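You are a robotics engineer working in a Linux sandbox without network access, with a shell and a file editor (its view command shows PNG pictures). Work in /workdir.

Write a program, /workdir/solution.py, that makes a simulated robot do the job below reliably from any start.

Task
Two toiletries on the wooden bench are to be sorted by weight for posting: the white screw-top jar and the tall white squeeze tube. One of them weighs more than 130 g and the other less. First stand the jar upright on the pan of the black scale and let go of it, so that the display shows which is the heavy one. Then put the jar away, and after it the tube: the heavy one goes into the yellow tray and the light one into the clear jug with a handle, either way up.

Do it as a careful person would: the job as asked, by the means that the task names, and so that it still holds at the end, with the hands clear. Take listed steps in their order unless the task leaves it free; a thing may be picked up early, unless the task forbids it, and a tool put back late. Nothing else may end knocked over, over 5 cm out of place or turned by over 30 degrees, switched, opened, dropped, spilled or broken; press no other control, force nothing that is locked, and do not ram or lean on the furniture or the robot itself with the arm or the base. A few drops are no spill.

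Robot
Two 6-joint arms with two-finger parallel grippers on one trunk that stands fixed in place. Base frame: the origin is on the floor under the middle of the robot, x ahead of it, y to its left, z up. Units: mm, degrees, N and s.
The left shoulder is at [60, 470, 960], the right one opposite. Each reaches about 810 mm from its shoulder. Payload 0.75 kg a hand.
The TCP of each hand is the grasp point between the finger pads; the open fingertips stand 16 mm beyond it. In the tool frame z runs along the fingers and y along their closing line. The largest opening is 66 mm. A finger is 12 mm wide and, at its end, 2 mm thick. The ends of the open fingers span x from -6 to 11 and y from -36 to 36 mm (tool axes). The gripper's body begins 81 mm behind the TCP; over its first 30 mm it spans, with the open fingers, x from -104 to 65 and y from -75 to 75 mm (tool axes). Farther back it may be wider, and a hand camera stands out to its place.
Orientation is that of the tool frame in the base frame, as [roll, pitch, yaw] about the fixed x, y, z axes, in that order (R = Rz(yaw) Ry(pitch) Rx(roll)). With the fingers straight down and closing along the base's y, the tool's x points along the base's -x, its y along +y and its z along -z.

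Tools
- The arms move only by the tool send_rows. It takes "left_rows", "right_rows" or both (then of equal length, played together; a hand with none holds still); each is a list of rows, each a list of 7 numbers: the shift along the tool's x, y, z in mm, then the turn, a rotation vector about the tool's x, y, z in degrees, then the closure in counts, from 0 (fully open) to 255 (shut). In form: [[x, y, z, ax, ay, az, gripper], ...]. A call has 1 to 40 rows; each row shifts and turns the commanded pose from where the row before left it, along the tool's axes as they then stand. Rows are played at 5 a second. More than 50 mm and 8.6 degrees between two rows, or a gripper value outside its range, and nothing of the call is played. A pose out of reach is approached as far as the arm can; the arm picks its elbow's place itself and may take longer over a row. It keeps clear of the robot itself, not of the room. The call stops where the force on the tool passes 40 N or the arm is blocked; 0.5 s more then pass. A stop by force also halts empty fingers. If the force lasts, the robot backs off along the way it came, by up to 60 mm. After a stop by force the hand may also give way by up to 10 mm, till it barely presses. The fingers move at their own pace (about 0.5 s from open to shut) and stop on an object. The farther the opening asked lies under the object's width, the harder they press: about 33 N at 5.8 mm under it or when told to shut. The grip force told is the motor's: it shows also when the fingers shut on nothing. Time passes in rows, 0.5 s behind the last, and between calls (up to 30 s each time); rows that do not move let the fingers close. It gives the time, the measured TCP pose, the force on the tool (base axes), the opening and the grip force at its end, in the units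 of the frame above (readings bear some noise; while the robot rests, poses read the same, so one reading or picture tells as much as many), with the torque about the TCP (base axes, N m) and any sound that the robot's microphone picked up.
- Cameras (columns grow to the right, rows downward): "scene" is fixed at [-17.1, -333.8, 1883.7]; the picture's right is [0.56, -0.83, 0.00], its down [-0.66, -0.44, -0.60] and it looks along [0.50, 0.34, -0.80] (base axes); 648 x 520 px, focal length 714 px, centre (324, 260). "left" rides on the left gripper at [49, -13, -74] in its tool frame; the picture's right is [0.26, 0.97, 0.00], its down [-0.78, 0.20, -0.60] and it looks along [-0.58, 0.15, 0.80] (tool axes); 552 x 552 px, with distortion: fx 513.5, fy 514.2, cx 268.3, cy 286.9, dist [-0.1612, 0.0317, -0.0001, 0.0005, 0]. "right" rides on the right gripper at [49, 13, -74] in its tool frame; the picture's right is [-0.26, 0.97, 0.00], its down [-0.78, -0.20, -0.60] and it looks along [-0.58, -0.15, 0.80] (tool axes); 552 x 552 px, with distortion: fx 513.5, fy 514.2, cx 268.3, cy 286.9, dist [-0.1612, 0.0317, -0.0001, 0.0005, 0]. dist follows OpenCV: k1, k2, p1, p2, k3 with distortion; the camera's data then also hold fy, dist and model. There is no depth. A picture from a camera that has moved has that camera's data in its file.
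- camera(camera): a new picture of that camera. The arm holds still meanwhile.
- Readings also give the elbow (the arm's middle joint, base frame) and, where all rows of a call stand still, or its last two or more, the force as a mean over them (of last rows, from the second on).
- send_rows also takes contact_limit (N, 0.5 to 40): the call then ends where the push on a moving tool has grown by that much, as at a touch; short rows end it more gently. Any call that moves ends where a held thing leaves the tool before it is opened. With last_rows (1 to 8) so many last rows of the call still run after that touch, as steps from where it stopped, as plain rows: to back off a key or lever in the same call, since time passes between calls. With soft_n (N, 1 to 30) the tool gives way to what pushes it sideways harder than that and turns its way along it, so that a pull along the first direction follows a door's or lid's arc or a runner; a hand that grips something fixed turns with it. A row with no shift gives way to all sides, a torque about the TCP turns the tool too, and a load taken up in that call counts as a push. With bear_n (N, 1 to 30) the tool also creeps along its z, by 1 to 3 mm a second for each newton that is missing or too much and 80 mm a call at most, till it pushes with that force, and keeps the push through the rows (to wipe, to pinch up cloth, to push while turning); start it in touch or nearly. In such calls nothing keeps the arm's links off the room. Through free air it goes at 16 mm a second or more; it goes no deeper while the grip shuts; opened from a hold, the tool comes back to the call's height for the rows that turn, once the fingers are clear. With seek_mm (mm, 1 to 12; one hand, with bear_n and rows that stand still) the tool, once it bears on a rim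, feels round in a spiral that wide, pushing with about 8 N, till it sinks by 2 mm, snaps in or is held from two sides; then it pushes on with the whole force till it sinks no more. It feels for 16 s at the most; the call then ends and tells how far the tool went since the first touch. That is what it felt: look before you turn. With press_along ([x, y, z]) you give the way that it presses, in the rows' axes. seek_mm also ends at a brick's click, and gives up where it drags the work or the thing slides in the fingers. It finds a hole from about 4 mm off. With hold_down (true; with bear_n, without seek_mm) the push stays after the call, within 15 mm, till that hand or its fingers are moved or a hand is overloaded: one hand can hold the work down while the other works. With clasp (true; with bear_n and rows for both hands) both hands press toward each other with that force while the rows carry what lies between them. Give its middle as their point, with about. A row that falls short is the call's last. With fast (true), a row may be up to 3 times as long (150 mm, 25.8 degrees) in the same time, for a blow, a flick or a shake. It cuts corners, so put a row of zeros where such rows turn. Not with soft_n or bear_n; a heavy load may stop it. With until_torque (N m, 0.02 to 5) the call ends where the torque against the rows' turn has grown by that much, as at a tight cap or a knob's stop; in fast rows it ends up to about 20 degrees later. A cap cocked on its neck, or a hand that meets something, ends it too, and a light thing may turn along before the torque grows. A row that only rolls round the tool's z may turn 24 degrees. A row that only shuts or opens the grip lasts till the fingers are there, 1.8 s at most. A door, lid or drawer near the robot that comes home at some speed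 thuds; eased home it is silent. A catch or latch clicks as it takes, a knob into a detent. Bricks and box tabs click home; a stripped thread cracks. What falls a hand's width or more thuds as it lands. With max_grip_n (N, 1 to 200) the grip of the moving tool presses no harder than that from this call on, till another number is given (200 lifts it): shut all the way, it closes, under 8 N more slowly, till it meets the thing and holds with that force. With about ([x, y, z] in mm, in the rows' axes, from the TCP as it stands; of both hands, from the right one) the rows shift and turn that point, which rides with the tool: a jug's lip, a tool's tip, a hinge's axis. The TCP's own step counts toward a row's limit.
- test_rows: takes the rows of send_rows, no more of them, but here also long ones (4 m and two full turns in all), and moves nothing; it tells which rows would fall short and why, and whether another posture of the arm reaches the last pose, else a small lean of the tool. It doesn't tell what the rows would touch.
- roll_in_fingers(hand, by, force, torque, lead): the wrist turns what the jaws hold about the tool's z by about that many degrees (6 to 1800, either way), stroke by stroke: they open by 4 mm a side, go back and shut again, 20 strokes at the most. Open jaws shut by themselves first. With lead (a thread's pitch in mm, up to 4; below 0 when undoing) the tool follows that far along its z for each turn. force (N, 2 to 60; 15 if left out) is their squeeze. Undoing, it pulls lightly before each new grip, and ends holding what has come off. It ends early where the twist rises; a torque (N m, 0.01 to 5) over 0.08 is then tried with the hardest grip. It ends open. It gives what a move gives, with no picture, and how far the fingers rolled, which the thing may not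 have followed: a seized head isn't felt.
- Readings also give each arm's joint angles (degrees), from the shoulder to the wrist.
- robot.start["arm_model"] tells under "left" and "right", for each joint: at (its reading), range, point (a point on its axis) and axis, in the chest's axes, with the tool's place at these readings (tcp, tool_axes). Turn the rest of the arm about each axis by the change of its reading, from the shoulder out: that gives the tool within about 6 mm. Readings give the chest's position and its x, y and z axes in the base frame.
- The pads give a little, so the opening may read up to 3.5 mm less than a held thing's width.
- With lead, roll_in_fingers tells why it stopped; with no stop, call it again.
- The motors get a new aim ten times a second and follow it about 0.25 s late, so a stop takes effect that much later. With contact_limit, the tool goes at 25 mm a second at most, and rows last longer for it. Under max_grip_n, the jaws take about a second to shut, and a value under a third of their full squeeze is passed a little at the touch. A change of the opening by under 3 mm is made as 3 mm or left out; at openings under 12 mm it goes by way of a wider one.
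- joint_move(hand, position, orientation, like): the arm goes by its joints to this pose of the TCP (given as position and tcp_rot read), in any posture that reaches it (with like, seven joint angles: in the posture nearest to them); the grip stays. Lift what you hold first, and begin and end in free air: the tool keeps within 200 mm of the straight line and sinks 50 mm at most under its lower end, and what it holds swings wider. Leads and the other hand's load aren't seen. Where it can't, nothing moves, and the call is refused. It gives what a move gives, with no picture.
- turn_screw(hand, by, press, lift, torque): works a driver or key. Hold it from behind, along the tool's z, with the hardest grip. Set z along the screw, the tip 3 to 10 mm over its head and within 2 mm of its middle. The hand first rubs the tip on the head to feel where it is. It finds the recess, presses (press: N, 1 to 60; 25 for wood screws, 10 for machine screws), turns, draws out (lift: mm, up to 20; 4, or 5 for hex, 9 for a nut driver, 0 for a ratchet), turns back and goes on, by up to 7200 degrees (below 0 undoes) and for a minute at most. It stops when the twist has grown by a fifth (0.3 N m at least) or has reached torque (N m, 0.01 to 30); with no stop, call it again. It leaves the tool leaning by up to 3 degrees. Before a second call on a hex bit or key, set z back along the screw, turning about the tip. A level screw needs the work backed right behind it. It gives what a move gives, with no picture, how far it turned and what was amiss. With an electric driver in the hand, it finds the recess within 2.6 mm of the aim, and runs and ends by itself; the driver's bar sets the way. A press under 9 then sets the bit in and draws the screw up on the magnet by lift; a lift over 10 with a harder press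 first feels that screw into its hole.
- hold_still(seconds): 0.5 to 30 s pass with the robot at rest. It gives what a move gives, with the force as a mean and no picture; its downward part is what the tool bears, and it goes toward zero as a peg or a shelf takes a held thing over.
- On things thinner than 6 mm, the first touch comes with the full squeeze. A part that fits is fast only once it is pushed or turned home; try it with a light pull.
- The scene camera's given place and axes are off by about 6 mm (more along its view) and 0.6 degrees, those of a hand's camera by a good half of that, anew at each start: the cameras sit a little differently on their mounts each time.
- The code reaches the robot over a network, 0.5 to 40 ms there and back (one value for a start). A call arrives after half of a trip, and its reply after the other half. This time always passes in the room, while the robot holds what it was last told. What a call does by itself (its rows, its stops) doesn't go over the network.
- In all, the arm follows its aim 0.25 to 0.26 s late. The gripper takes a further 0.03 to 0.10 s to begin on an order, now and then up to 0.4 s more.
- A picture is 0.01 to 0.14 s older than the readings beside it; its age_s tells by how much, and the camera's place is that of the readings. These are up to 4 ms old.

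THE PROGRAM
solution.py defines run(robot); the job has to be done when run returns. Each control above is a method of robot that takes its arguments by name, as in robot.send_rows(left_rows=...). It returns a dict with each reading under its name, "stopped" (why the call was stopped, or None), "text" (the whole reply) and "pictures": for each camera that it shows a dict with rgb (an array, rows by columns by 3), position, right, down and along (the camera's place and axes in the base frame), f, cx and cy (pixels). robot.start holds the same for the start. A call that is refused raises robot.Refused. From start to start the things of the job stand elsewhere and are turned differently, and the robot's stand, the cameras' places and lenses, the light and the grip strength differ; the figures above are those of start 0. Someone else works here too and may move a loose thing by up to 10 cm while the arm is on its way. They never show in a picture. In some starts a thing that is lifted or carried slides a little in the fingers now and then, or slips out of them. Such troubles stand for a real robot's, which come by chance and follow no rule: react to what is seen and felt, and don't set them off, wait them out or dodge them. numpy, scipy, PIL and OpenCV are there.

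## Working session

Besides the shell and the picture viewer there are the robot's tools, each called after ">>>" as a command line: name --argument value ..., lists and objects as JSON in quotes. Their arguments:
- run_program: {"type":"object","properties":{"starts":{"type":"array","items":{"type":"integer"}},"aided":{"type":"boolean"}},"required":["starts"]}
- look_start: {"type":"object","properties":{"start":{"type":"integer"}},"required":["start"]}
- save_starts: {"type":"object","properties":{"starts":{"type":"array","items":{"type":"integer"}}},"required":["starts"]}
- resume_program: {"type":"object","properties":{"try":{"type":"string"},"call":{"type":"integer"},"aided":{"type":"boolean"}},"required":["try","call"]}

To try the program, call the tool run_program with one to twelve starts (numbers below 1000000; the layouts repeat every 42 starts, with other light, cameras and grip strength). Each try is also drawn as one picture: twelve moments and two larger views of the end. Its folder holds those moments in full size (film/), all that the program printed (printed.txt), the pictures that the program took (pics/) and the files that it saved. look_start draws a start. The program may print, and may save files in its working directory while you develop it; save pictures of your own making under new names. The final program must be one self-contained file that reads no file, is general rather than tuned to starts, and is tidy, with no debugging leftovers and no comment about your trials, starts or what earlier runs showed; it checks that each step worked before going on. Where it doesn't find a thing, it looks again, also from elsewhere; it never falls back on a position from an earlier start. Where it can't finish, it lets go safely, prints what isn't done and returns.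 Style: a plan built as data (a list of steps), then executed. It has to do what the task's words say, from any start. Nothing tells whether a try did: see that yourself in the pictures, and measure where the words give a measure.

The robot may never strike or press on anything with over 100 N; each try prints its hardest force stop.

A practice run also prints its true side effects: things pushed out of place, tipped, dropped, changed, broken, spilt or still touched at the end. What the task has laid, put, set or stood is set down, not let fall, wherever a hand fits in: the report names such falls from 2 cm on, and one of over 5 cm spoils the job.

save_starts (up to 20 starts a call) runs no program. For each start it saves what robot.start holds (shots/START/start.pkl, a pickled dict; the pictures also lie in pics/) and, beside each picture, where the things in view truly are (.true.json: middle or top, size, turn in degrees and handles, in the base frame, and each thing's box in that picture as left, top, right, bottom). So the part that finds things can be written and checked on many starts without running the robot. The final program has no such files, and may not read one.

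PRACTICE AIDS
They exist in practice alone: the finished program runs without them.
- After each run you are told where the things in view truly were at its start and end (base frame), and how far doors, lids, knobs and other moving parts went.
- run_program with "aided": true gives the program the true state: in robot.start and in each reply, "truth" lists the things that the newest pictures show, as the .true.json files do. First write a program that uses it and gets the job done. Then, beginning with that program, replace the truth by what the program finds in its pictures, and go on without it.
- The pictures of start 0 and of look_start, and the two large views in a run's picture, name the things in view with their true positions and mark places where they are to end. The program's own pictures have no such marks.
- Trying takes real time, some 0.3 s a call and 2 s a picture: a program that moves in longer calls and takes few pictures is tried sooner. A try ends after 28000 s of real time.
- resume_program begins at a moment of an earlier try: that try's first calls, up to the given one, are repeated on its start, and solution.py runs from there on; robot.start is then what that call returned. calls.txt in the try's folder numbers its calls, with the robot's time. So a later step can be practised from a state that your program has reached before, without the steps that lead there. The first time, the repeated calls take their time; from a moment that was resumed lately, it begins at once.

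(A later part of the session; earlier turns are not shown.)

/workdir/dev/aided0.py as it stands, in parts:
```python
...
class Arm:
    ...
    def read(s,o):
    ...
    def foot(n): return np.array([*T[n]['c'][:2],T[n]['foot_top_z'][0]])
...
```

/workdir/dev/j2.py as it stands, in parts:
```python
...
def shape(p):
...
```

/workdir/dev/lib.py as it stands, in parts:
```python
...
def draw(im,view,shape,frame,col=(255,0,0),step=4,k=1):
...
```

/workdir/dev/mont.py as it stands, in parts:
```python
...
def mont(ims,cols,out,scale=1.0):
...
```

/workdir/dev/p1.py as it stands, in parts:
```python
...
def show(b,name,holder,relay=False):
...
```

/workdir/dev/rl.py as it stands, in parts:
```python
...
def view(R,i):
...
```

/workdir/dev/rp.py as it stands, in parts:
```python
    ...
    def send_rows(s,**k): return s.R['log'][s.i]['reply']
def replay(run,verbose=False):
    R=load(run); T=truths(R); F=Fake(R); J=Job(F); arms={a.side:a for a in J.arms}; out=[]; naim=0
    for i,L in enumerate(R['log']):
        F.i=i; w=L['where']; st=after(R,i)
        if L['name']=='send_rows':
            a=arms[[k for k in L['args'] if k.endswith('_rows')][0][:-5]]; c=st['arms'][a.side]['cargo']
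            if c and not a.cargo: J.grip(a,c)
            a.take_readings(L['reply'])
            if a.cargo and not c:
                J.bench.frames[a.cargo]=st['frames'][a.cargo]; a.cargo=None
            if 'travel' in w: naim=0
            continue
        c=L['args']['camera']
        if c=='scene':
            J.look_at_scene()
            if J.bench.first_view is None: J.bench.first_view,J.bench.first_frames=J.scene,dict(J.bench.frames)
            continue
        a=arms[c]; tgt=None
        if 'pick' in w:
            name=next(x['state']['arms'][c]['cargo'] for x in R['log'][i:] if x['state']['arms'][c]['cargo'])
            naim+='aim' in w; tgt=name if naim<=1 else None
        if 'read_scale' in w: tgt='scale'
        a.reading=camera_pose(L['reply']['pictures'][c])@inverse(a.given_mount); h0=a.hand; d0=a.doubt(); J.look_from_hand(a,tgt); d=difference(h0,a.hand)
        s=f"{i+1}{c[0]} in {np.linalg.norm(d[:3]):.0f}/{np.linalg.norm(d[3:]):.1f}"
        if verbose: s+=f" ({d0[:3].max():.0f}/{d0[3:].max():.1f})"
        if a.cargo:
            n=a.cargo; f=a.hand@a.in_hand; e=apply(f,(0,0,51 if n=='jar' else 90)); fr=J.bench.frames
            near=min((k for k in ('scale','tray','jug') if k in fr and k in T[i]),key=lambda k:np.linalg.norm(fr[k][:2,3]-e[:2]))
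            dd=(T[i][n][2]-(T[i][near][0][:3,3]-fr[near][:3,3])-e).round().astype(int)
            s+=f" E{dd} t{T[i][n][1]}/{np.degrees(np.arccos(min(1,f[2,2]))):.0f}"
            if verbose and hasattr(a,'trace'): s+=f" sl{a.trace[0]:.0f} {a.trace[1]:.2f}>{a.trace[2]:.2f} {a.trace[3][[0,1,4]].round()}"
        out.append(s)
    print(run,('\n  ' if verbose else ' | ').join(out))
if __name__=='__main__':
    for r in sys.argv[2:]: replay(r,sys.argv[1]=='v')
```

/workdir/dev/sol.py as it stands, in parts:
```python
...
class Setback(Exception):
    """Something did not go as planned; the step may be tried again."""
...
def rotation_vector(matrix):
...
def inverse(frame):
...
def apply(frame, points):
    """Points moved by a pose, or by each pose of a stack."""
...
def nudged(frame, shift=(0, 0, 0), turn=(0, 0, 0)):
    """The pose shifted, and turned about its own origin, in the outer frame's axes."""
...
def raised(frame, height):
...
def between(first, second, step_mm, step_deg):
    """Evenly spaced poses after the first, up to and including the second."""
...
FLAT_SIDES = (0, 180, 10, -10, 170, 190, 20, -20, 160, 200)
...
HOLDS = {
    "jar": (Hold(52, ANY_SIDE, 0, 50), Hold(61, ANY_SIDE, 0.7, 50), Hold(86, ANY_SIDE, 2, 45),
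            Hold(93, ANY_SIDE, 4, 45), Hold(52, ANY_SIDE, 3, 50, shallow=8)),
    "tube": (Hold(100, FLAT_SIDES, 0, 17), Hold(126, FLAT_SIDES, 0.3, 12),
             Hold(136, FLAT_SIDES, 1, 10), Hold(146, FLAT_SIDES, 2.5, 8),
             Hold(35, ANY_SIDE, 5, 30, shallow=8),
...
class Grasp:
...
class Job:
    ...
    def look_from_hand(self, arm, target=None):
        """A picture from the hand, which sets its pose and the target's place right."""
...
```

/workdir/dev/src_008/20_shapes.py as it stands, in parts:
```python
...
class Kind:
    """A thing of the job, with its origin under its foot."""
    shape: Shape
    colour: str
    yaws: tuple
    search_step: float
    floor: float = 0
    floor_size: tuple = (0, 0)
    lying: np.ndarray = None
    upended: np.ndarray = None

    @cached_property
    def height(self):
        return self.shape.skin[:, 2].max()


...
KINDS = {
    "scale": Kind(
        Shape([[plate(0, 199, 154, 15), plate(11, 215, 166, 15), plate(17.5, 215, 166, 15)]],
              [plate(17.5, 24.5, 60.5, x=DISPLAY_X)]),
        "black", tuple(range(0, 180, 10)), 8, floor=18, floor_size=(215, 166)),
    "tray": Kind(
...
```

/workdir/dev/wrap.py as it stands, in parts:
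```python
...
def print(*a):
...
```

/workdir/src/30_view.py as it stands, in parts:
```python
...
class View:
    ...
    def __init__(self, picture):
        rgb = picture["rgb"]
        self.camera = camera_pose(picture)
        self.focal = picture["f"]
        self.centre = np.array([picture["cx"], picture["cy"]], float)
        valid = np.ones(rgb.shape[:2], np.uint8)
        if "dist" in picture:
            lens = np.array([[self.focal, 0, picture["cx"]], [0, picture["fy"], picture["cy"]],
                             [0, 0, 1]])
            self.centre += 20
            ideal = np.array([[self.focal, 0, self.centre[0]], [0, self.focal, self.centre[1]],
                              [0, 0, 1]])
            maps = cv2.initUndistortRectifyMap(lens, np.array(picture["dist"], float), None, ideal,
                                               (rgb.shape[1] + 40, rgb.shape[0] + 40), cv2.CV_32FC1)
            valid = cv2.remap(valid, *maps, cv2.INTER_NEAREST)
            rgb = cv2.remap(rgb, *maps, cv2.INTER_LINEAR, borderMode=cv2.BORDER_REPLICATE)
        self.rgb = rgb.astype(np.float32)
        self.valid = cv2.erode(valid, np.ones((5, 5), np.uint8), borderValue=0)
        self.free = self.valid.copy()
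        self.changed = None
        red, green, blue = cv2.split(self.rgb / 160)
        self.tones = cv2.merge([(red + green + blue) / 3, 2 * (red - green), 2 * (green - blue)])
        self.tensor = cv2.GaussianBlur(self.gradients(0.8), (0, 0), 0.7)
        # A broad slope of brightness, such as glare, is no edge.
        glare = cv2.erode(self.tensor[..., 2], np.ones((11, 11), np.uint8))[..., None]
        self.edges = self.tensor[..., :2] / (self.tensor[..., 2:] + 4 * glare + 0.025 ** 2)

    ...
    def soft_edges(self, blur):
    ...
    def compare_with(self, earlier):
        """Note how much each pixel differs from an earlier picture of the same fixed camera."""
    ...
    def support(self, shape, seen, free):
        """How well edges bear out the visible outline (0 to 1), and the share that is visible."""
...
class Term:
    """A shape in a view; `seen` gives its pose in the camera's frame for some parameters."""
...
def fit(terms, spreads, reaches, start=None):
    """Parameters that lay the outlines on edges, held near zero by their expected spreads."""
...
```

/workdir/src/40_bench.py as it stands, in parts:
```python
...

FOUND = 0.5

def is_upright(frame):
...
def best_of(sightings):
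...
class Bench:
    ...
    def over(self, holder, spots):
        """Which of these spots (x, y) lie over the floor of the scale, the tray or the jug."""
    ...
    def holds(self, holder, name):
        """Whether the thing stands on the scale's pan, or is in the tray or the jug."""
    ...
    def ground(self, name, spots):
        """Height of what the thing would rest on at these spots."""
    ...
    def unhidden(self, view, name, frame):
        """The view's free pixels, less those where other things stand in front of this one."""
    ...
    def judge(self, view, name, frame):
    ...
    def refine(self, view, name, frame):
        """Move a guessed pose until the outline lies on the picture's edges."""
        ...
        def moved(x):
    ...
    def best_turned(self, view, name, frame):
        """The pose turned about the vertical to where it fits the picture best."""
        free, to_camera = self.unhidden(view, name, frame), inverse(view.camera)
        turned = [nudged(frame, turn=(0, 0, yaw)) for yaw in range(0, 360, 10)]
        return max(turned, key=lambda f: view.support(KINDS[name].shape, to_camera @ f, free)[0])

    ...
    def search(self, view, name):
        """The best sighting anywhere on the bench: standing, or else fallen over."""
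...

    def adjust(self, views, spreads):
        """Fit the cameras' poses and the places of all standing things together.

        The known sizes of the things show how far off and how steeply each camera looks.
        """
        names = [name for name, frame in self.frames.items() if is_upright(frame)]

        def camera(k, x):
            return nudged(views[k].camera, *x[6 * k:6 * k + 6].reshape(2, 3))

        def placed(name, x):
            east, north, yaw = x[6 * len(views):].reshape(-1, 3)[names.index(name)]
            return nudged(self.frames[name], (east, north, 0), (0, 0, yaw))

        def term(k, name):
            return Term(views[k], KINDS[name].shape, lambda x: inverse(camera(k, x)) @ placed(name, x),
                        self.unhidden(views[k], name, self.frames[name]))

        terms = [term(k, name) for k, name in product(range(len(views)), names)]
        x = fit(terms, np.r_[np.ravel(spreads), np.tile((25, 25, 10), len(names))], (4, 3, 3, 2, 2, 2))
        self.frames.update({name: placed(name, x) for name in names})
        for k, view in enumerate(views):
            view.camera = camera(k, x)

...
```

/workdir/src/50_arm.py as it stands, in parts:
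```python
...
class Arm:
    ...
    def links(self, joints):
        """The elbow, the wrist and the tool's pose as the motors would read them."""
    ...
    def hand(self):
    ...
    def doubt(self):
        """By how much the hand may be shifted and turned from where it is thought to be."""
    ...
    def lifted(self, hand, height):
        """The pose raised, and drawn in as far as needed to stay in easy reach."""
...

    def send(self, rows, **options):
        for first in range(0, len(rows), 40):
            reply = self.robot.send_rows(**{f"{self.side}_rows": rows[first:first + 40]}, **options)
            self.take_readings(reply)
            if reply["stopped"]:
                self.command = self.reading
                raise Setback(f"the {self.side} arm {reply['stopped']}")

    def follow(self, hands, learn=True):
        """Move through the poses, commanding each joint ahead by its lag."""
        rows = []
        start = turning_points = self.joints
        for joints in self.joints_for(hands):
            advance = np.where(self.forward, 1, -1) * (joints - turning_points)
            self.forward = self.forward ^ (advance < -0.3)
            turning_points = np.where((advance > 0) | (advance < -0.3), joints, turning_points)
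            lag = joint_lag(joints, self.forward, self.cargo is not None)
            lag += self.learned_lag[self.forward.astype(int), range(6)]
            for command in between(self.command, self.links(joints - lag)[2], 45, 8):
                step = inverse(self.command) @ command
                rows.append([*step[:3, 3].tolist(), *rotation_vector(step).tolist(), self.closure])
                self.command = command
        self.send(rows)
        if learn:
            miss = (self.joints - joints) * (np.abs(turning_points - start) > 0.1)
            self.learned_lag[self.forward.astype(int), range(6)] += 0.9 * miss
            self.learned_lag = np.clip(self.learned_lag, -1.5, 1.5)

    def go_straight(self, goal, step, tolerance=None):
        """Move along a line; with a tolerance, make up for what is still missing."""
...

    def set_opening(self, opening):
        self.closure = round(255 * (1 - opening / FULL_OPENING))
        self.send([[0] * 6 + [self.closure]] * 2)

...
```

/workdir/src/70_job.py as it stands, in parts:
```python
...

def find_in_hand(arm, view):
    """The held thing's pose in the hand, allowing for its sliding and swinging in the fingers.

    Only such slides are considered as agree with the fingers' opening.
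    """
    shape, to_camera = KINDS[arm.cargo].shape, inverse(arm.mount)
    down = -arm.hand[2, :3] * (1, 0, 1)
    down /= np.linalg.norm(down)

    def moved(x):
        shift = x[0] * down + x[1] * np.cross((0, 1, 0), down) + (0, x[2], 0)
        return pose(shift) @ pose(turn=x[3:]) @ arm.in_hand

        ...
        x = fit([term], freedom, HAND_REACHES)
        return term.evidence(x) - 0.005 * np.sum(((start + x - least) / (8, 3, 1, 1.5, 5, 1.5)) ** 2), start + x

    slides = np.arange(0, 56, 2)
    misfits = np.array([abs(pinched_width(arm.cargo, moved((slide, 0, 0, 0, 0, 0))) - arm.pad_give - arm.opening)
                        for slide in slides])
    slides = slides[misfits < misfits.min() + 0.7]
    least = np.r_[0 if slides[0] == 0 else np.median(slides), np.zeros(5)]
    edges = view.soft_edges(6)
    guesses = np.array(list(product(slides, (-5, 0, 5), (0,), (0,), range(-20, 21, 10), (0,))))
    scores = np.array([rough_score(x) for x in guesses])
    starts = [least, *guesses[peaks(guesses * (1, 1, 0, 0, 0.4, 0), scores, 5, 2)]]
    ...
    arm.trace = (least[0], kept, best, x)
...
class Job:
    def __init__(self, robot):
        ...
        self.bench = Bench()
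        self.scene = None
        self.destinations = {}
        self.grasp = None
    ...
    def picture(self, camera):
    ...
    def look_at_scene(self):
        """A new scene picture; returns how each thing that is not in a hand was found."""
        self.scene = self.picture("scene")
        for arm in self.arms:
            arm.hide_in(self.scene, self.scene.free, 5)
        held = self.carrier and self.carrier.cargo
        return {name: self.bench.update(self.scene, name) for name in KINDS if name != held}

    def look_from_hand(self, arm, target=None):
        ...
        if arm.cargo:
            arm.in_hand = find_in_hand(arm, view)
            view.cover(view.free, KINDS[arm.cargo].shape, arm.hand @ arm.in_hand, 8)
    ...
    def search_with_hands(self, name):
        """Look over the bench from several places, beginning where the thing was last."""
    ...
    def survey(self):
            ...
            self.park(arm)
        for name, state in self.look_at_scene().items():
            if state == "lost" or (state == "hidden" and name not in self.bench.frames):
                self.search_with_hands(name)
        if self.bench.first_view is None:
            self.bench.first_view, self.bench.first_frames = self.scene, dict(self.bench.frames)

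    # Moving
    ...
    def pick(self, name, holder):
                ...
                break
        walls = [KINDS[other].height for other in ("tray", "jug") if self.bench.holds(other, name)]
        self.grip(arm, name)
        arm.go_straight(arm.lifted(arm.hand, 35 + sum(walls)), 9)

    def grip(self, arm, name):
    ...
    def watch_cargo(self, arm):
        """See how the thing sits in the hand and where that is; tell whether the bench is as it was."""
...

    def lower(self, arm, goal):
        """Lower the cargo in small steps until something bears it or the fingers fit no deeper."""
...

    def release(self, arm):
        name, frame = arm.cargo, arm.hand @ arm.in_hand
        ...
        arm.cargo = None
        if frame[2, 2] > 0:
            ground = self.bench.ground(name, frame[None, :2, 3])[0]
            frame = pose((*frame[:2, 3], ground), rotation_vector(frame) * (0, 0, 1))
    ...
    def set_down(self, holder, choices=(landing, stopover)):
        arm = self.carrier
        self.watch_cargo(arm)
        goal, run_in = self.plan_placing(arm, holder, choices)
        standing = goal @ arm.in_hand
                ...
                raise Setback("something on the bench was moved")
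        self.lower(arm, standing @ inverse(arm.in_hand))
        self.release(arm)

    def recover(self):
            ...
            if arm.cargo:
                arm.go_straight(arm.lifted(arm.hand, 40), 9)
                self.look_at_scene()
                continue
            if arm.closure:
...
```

View /workdir/dev/m1.png

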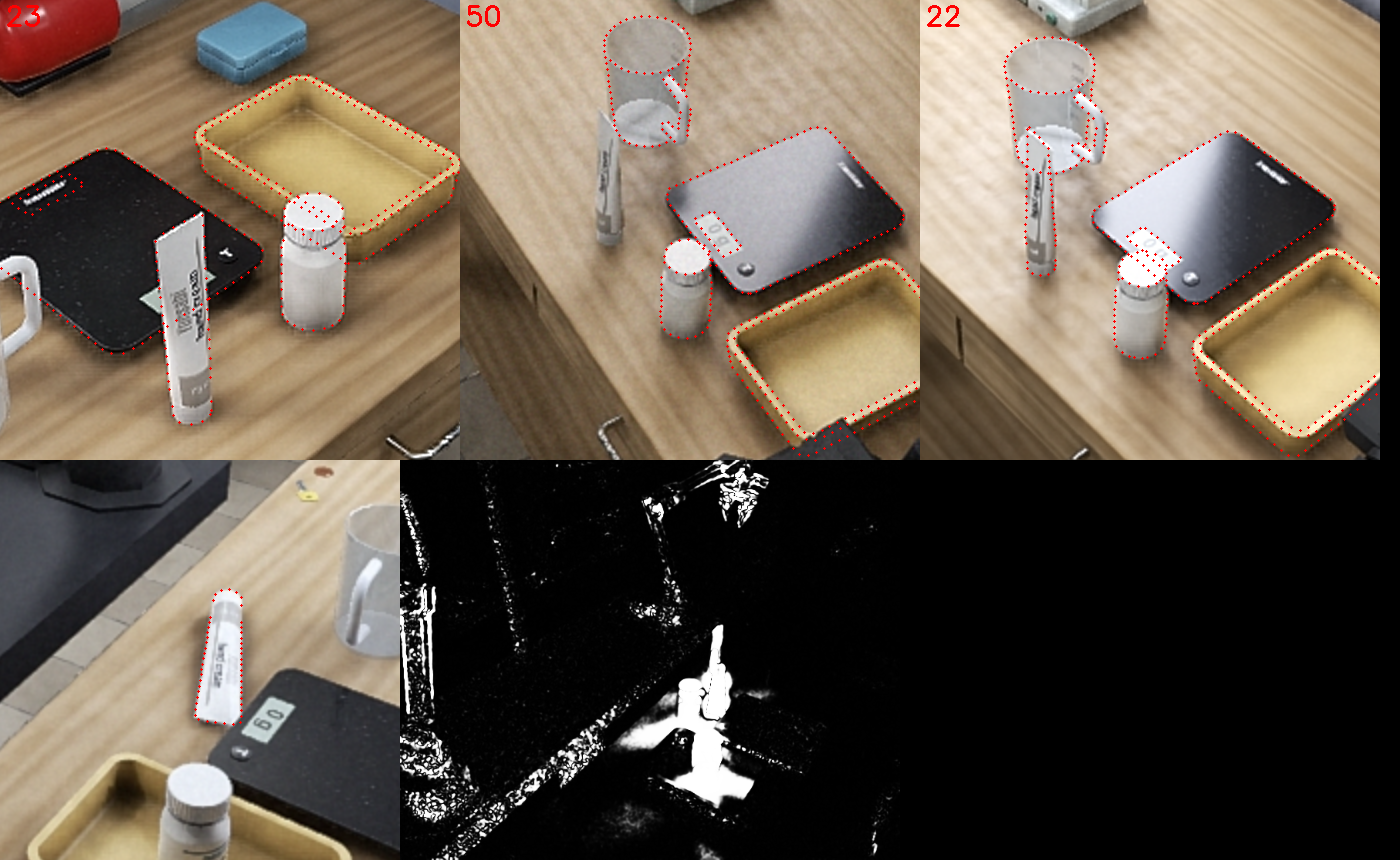

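```bash
cd /workdir && python3 - <<'P'
s=open('src/20_shapes.py').read()
s=s.replace('''    """A thing of the job, with its origin under its foot."""
''','''    """A thing of the job, with its origin under its foot.

    `front` is the bonus for a pose that faces the robot, where the picture leaves it in doubt.
    """
''')
s=s.replace("    lying: np.ndarray = None\n","    front: float = 0\n    lying: np.ndarray = None\n")
s=s.replace("floor_size=(215, 166))","floor_size=(215, 166), front=0.045)")
open('src/20_shapes.py','w').write(s)

s=open('src/30_view.py').read()
s=s.replace("+ 4 * glare +","+ 3 * glare +")
open('src/30_view.py','w').write(s)

s=open('src/40_bench.py').read()
s=s.replace('''        free, to_camera = self.unhidden(view, name, frame), inverse(view.camera)
''','''        kind, free, to_camera = KINDS[name], self.unhidden(view, name, frame), inverse(view.camera)
''')
s=s.replace("key=lambda f: view.support(KINDS[name].shape, to_camera @ f, free)[0])","key=lambda f: view.support(kind.shape, to_camera @ f, free)[0] + kind.front * f[0, 0])")
a=s.index("    def adjust("); 
s=s[:a]+'''    def calibrate(self, view):
        """Set the camera's pose right along with the things' places, from their known sizes."""
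        names = list(self.frames)

        def camera(x):
            return nudged(view.camera, x[:3], x[3:6])

        def placed(name, x):
            ahead, aside, yaw = x[6:].reshape(-1, 3)[names.index(name)]
            return nudged(self.frames[name], (ahead, aside, 0), (0, 0, yaw))

        def term(name):
            return Term(view, KINDS[name].shape, lambda x: inverse(camera(x)) @ placed(name, x),
                        self.unhidden(view, name, self.frames[name]))

        spreads = np.r_[6, 6, 6, 0.6, 0.6, 0.6, np.tile((25, 25, 10), len(names))]
        x = fit([term(name) for name in names], spreads, (4, 3, 3, 2, 2, 2))
        view.camera, self.frames = camera(x), {name: placed(name, x) for name in names}

    def update(self, view, name):
        """Look for a thing; tell whether it is "still", "moved", "hidden" or "lost"."""
        old = self.frames.get(name)
        as_was = stay = best = best_of([])
        if old is not None:
            as_was = self.judge(view, name, old)
            if as_was.visible < 0.25:
                return "hidden"
            stay = best = self.refine(view, name, old)
        if stay.support < 0.55 or stay.likeness < 0.4:
            found = self.search(view, name)
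            if found.score > max(FOUND, stay.score + 0.1):
                best = found
        if best.support < 0.4 or best.likeness < 0.3:
            return "lost"
        if old is not None:
            shift = np.linalg.norm(apply(best.frame, KINDS[name].shape.middle) - self.middle(name))
            self.trace = getattr(self, "trace", []) + [(name, round(shift), round(as_was.visible, 2), round(as_was.support, 2), round(best.support, 2), best is stay)] * int(shift > 4)
            # The less there is to be seen, the more clearly a small move has to show.
            if shift < 5 or (shift < 20 and best.support - as_was.support < 0.8 - 0.7 * as_was.visible):
                return "still"
        self.frames[name] = best.frame
        return "moved"


'''
s=s.replace("FOUND = 0.5","FOUND = 0.47")
open('src/40_bench.py','w').write(s)

s=open('src/50_arm.py').read()
s=s.replace('''            for command in between(self.command, self.links(joints - lag)[2], 45, 8):
                step = inverse(self.command) @ command
                rows.append([*step[:3, 3].tolist(), *rotation_vector(step).tolist(), self.closure])
                self.command = command
''','''            rows += self.rows_to(self.links(joints - lag)[2])
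''')
s=s.replace('''    def send(self, rows, **options):''','''    def rows_to(self, goal):
        """The rows that take the commanded pose to the goal; they must be sent next."""
        rows = []
        for command in between(self.command, goal, 45, 8):
            step = inverse(self.command) @ command
            rows.append([*step[:3, 3].tolist(), *rotation_vector(step).tolist(), self.closure])
            self.command = command
        return rows

    def send(self, rows):''').replace("rows[first:first + 40]}, **options)","rows[first:first + 40]})")
s=s.replace('''    def set_opening(self, opening):''','''    def sink_onto(self, goal):
        """Go down in small steps until what the hand holds is borne, near the goal's height.

        The hand then stays behind its command. Friction does the same for a few steps,
        so it takes a longer stall to count where the hand is still too high.
        """
        commands, above = [self.command] * 2, self.hand[2, 3] - goal[2, 3]
        for height in np.arange(above - 4, -32, -4):
            self.follow([raised(goal, height)], learn=False)
            before, above = above, self.hand[2, 3] - goal[2, 3]
            if before - above < 1.5 and above - height > (8 if above < 4 else 24):
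                self.send(self.rows_to(commands[-2]))
                return
            commands.append(self.command)
        raise Setback(f"nothing bears the {self.cargo}")

    def set_opening(self, opening):''')
open('src/50_arm.py','w').write(s)

s=open('src/70_job.py').read()
s=s.replace('''    Only such slides are considered as agree with the fingers' opening.
    """''','''    Only such slides are considered as agree with the fingers' opening. A thing held by its
    flat sides shows only its edge to the camera; it hangs, and its taper tells the slide.
    """''')
s=s.replace("def find_in_hand(arm, view):","def find_in_hand(arm, view, is_flat):")
s=s.replace('''    edges = view.soft_edges(6)
    guesses =''','''    if is_flat:
        return moved(least)
    edges = view.soft_edges(6)
    guesses =''')
s=s.replace("arm.in_hand = find_in_hand(arm, view)","arm.in_hand = find_in_hand(arm, view, self.grasp.hold.sides is FLAT_SIDES)")
s=s.replace("        self.scene = None\n","        self.scene = self.first_scene = None\n")
s=s.replace('''        self.scene = self.picture("scene")
''','''        self.scene = self.picture("scene")
        if self.first_scene:
            self.scene.camera = self.first_scene.camera
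            self.scene.compare_with(self.first_scene)
''')
s=s.replace('''        for name, state in self.look_at_scene().items():
            if state == "lost" or (state == "hidden" and name not in self.bench.frames):
                self.search_with_hands(name)
        if self.bench.first_view is None:
            self.bench.first_view, self.bench.first_frames = self.scene, dict(self.bench.frames)
''','''        states = self.look_at_scene()
        if not self.first_scene and len(self.bench.frames) > 1:
            self.bench.calibrate(self.scene)
            self.first_scene, self.bench.first_frames = self.scene, dict(self.bench.frames)
        for name, state in states.items():
            if state == "lost":
                self.search_with_hands(name)
''')
s=s.replace('''        walls = [KINDS[other].height for other in ("tray", "jug") if self.bench.holds(other, name)]
        self.grip(arm, name)
        arm.go_straight(arm.lifted(arm.hand, 35 + sum(walls)), 9)
''','''        self.grip_and_lift(arm, name)

    def grip_and_lift(self, arm, name):
        """Lift the thing a little; if it stays behind in the fingers, let go of it where it was."""
        middle, start = KINDS[name].shape.middle, self.bench.middle(name)
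        self.grip(arm, name)
        gripped = apply(arm.in_hand, middle)
        arm.go_straight(raised(arm.hand, 30), 9)
        self.watch_cargo(arm)
        if np.linalg.norm(apply(arm.in_hand, middle) - gripped) > 15:
            arm.sink_onto(raised(arm.hand, start[2] - apply(arm.hand @ arm.in_hand, middle)[2]))
            self.release(arm)
            raise Setback(f"the {name} slid in the fingers")
        for holder in ("tray", "jug"):
            if self.bench.over(holder, start[:2]):
                arm.go_straight(raised(arm.hand, KINDS[holder].height), 9)
''')
a=s.index("    def lower("); b=s.index("    def release(")
s=s[:a]+s[b:]
s=s.replace('''        if frame[2, 2] > 0:
''','''        if is_upright(frame):
''')
s=s.replace('''        arm = self.carrier
        self.watch_cargo(arm)
        goal, run_in''','''        arm = self.carrier
        goal, run_in''')
s=s.replace('''        self.lower(arm, standing @ inverse(arm.in_hand))
''','''        goal, foot = standing @ inverse(arm.in_hand), (standing @ self.grasp.hold.end)[:3, 3]
        if foot[2] - self.bench.ground(arm.cargo, foot[None, :2])[0] < 1:
            arm.sink_onto(goal)
        else:
            arm.go_straight(goal, 4, tolerance=3)
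''')
s=s.replace('''                arm.go_straight(arm.lifted(arm.hand, 40), 9)
                self.look_at_scene()
''','''                arm.go_straight(arm.lifted(arm.hand, 40), 9)
                self.watch_cargo(arm)
''')
open('src/70_job.py','w').write(s)

s=open('dev/rp.py').read()
s=s.replace("if J.bench.first_view is None: J.bench.first_view,J.bench.first_frames=J.scene,dict(J.bench.frames)","if J.first_scene is None: J.bench.calibrate(J.scene); J.first_scene,J.bench.first_frames=J.scene,dict(J.bench.frames)\n            out+=[f'{i+1}:{t}' for t in getattr(J.bench,'trace',[])]; J.bench.trace=[]")
s=s.replace("if c and not a.cargo: J.grip(a,c)","if c and not a.cargo: J.grip(a,c); J.grasp=Grasp(a,HOLDS[c][0],None,None,0)")
s=s.replace("        out.append(s)\n","        if verbose or (np.linalg.norm(d[:3])>6 and d0[0]<10) or (a.cargo and np.abs(dd).max()>4): out.append(s)\n")
s=s.replace("name=next(x['state']['arms'][c]['cargo'] for x in R['log'][i:] if x['state']['arms'][c]['cargo'])","name=next((x['state']['arms'][c]['cargo'] for x in R['log'][i:] if x['state']['arms'][c]['cargo']),'tube')")
s=s.replace("if 'pick' in w:","if 'pick' in w and not a.cargo:")
open('dev/rp.py','w').write(s)
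P
cd dev; export OMP_NUM_THREADS=1; time (python3 rp.py q 009_start11 009_start13 009_start8 > /tmp/a.txt 2>&1 & sleep 3; python3 rp.py q 009_start12 009_start14 009_start10 > /tmp/b.txt 2>&1; wait); cat /tmp/a.txt /tmp/b.txt | sed 's/np.float64//g'
```

```text
009_start11 55:('scale', 8, 0.42, 0.7, 0.71, True) | 62:('scale', 8, 0.42, 0.69, 0.72, True) | 71:('scale', 8, 0.61, 0.75, 0.73, True) | 137:('tube', 9, 1.0, 0.15, 0.55, True)
009_start13 53:('jar', 15, 1.0, 0.3, 0.83, True) | 106:('jar', 6, 1.0, 0.54, 0.68, True) | 118l in 6/0.6 | 146:('tube', 7, 1.0, 0.48, 0.59, True)
009_start8 32:('jar', 5, 1.0, 0.54, 0.84, True) | 77:('jar', 8, 1.0, 0.21, 0.69, True)
009_start12 10r in 14/1.5 | 23r in 2/0.2 E[ 0 -5  4] t1/1 | 35:('jar', 16, 1.0, 0.2, 0.78, True) | 35:('tube', 4, 1.0, 0.63, 0.73, True) | 36:('tube', 4, 1.0, 0.61, 0.73, True) | 42:('scale', 4, 0.93, 0.8, 0.77, True) | 42:('tube', 4, 1.0, 0.63, 0.73, True) | 49:('tube', 4, 1.0, 0.62, 0.73, True) | 89:('jar', 9, 1.0, 0.32, 0.63, True) | 89:('tube', 4, 1.0, 0.61, 0.73, True) | 90:('tube', 4, 1.0, 0.61, 0.73, True) | 92:('tube', 4, 1.0, 0.61, 0.72, True) | 93l in 14/2.0 | 96l in 7/1.3 | 126:('tube', 28, 1.0, -0.04, 0.52, False)
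009_start14 75:('jar', 5, 1.0, 0.58, 0.79, True) | 91l in 1/0.2 E[ 4 -9  0] t3/1 | 95l in 8/1.1 E[0 6 2] t6/1 | 98l in 2/0.5 E[ 1  8 -1] t6/2 | 101l in 5/0.7 E[ 1  7 -2] t5/0 | 113:('tube', 6, 1.0, 0.38, 0.69, True)
009_start10 33:('jar', 5, 1.0, 0.61, 0.86, True) | 114:('tube', 5, 1.0, 0.34, 0.46, True) | 115:('tube', 5, 1.0, 0.34, 0.46, True) | 116:('tube', 5, 1.0, 0.35, 0.47, True)
real	1m3.225s
user	1m58.060s
sys	0m1.570s
```

```bash
cd /workdir && python3 - <<'P'
s=open('src/40_bench.py').read()
s=s.replace("if best.support < 0.4 or best.likeness < 0.3:","if best.support + 0.2 * best.likeness < 0.47 or best.likeness < 0.3:")
open('src/40_bench.py','w').write(s)
s=open('dev/rp.py').read()
s=s.replace("def replay(run,verbose=False):","IMS=[]\ndef replay(run,verbose=False,show=()):")
s=s.replace("J.look_from_hand(a,tgt); d=","vw=J.look_from_hand(a,tgt); d=")
s=s.replace("        s=f\"{i+1}{c[0]} in","""        if i+1 in show:
            im=vw.rgb.astype(np.uint8).copy()
            for n,f in J.bench.frames.items(): draw(im,vw,KINDS[n].shape,f,step=2)
            if a.cargo: draw(im,vw,KINDS[a.cargo].shape,a.hand@a.in_hand,(0,0,255),step=1.5)
            im=im[::-1,::-1].copy(); cv2.putText(im,str(i+1),(5,22),0,0.7,(255,255,0),2); IMS.append(im)
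            print(i+1,d.round(1),a.offsets.round(1),{n:round(J.bench.judge(vw,n,f).support,2) for n,f in J.bench.frames.items()})
        s=f\"{i+1}{c[0]} in""")
s=s.replace("    for r in sys.argv[2:]: replay(r,sys.argv[1]=='v')","""    if sys.argv[1]=='s': replay(sys.argv[2],False,list(map(int,sys.argv[3:]))); mont(IMS,3,'/workdir/dev/m1.png',0.8)
    else:
        for r in sys.argv[2:]: replay(r,sys.argv[1]=='v')""")
open('dev/rp.py','w').write(s)
P
cd dev; python3 rl.py 009_start12 b | grep -E "^[0-9]+ (left|right)" | cut -c1-40 | tr '\n' ';'; python3 rp.py s 009_start12 7 10 39 43 47 93 96 | head -8; python3 mv.py 009_start12
```

```text
7 right [ 321. -146. 1102.] ;10 right [392. -16. 998.] ;13 right [422. -28. 984.] ;15 right [464. -43. 962.] ;19 right [465. -44. 998.] tr 0 0.10 0.32;23 right [ 623.   15. 1004.] tr 0 0.30 0;39 right [ 432.  -60. 1008.] ;43 left [ 385.  142. 1037.] ;47 right [ 445. -133. 1042.] ;52 right [ 456.  -88. 1084.] ;55 right [ 545.  -28. 1067.] ;57 right [ 583.   -4. 1035.] ;59 right [ 614.   21. 1011.] ;63 right [ 609.    9. 1047.] tr 0 0.35 0;67 right [ 570. -174. 1055.] tr 0 0.32 0;71 right [ 572. -178. 1098.] tr 0 0.25 0;75 right [ 574. -180. 1049.] tr 0 0.31 0;78 right [ 576. -179. 1016.] tr 0 0.31 0;93 left [ 298.  184. 1147.] ;96 left [ 451.  160. 1100.] ;99 left [ 449.  132. 1071.] ;101 left [ 448.   99. 1038.] ;105 left [ 448.   99. 1074.] tr 0 0.23 0;109 left [ 565.  242. 1190.] tr 0 0.27 0;112 left [ 568.  238. 1124.] tr 0 0.25 0;115 left [ 569.  240. 1056.] tr 0 0.24 0;7 [-4.3 -5.6  2.   0.1  1.9  2.9] [ 0.4 -0.2 -0.1  1.8  1.3 -2.1  5.7 -7.3  0.2] {'scale': 0.54, 'tray': 0.77, 'jug': 0.54, 'jar': 0.61, 'tube': 0.62}
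10 [ 7.5 -9.5 -7.  -0.7  1.3 -0.4] [-0.8  0.1 -0.2  2.7  0.9 -3.3  2.2 -9.   0.4] {'scale': 0.67, 'tray': 0.61, 'jug': 0.0, 'jar': 0.7, 'tube': 0.0}
39 [ 1.7  0.5 -0.6  0.1 -0.8  0.5] [ -0.7   0.3  -0.4   2.7   0.8  -3.4   1.8 -10.7   0. ] {'scale': 0.65, 'tray': 0.55, 'jug': 0.45, 'tube': 0.0, 'jar': 0.76}
43 [-0.1 -3.   6.9  1.   2.  -0.6] [-0.2 -0.6 -0.5 -0.9  3.   0.6  8.3 -6.   0.6] {'scale': 0.73, 'tray': 0.49, 'jug': 0.07, 'tube': 0.59, 'jar': 0.0}
47 [-0.3  0.6  0.8 -0.2 -0.1 -0. ] [ -0.7   0.4  -0.5   2.7   0.8  -3.5   1.5 -10.6  -0.2] {'scale': 0.59, 'tray': 0.82, 'jug': 0.5, 'tube': 0.7, 'jar': 0.79}
93 [ -0.3 -11.2  -9.   -0.5  -1.    1.6] [  0.2  -0.4   0.   -0.5   1.8   0.1   3.6 -12.4   0.4] {'scale': 0.76, 'tray': 0.68, 'jug': 0.48, 'tube': 0.9, 'jar': 0.74}
96 [ 6.  -2.  -3.9  0.3 -0.7  1.1] [  0.3  -0.4   0.5  -0.2   0.9  -0.    1.7 -15.1   0.8] {'scale': 0.88, 'tray': 0.43, 'jug': 0.0, 'tube': 0.88, 'jar': 0.6}
009_start12 10r in 14/1.5 | 23r in 2/0.2 E[ 0 -5  4] t1/1 | 35:('jar', 16, 1.0, 0.2, 0.78, True) | 35:('tube', 4, 1.0, 0.63, 0.73, True) | 36:('tube', 4, 1.0, 0.61, 0.73, True) | 42:('scale', 4, 0.93, 0.8, 0.77, True) | 42:('tube', 4, 1.0, 0.63, 0.73, True) | 49:('tube', 4, 1.0, 0.62, 0.73, True) | 89:('jar', 9, 1.0, 0.32, 0.63, True) | 89:('tube', 4, 1.0, 0.61, 0.73, True) | 90:('tube', 4, 1.0, 0.61, 0.73, True) | 92:('tube', 4, 1.0, 0.61, 0.72, True) | 93l in 14/2.0 | 96l in 7/1.3 | 126:('tube', 28, 1.0, -0.04, 0.52, False)
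009_start12
   3 scene tray change None err now [ 2. -8.  1.]
   3 scene jug change None err now [-3.  5. 23.]
   55 right jar change [ 0.  4. -2.] err now [ 0.  3. 98.]
   66 scene scale change [ 4. 11. -2.] err now [0. 0. 1.]
   89 scene scale change [-3. -8.  2.] err now [0. 0. 3.]
```

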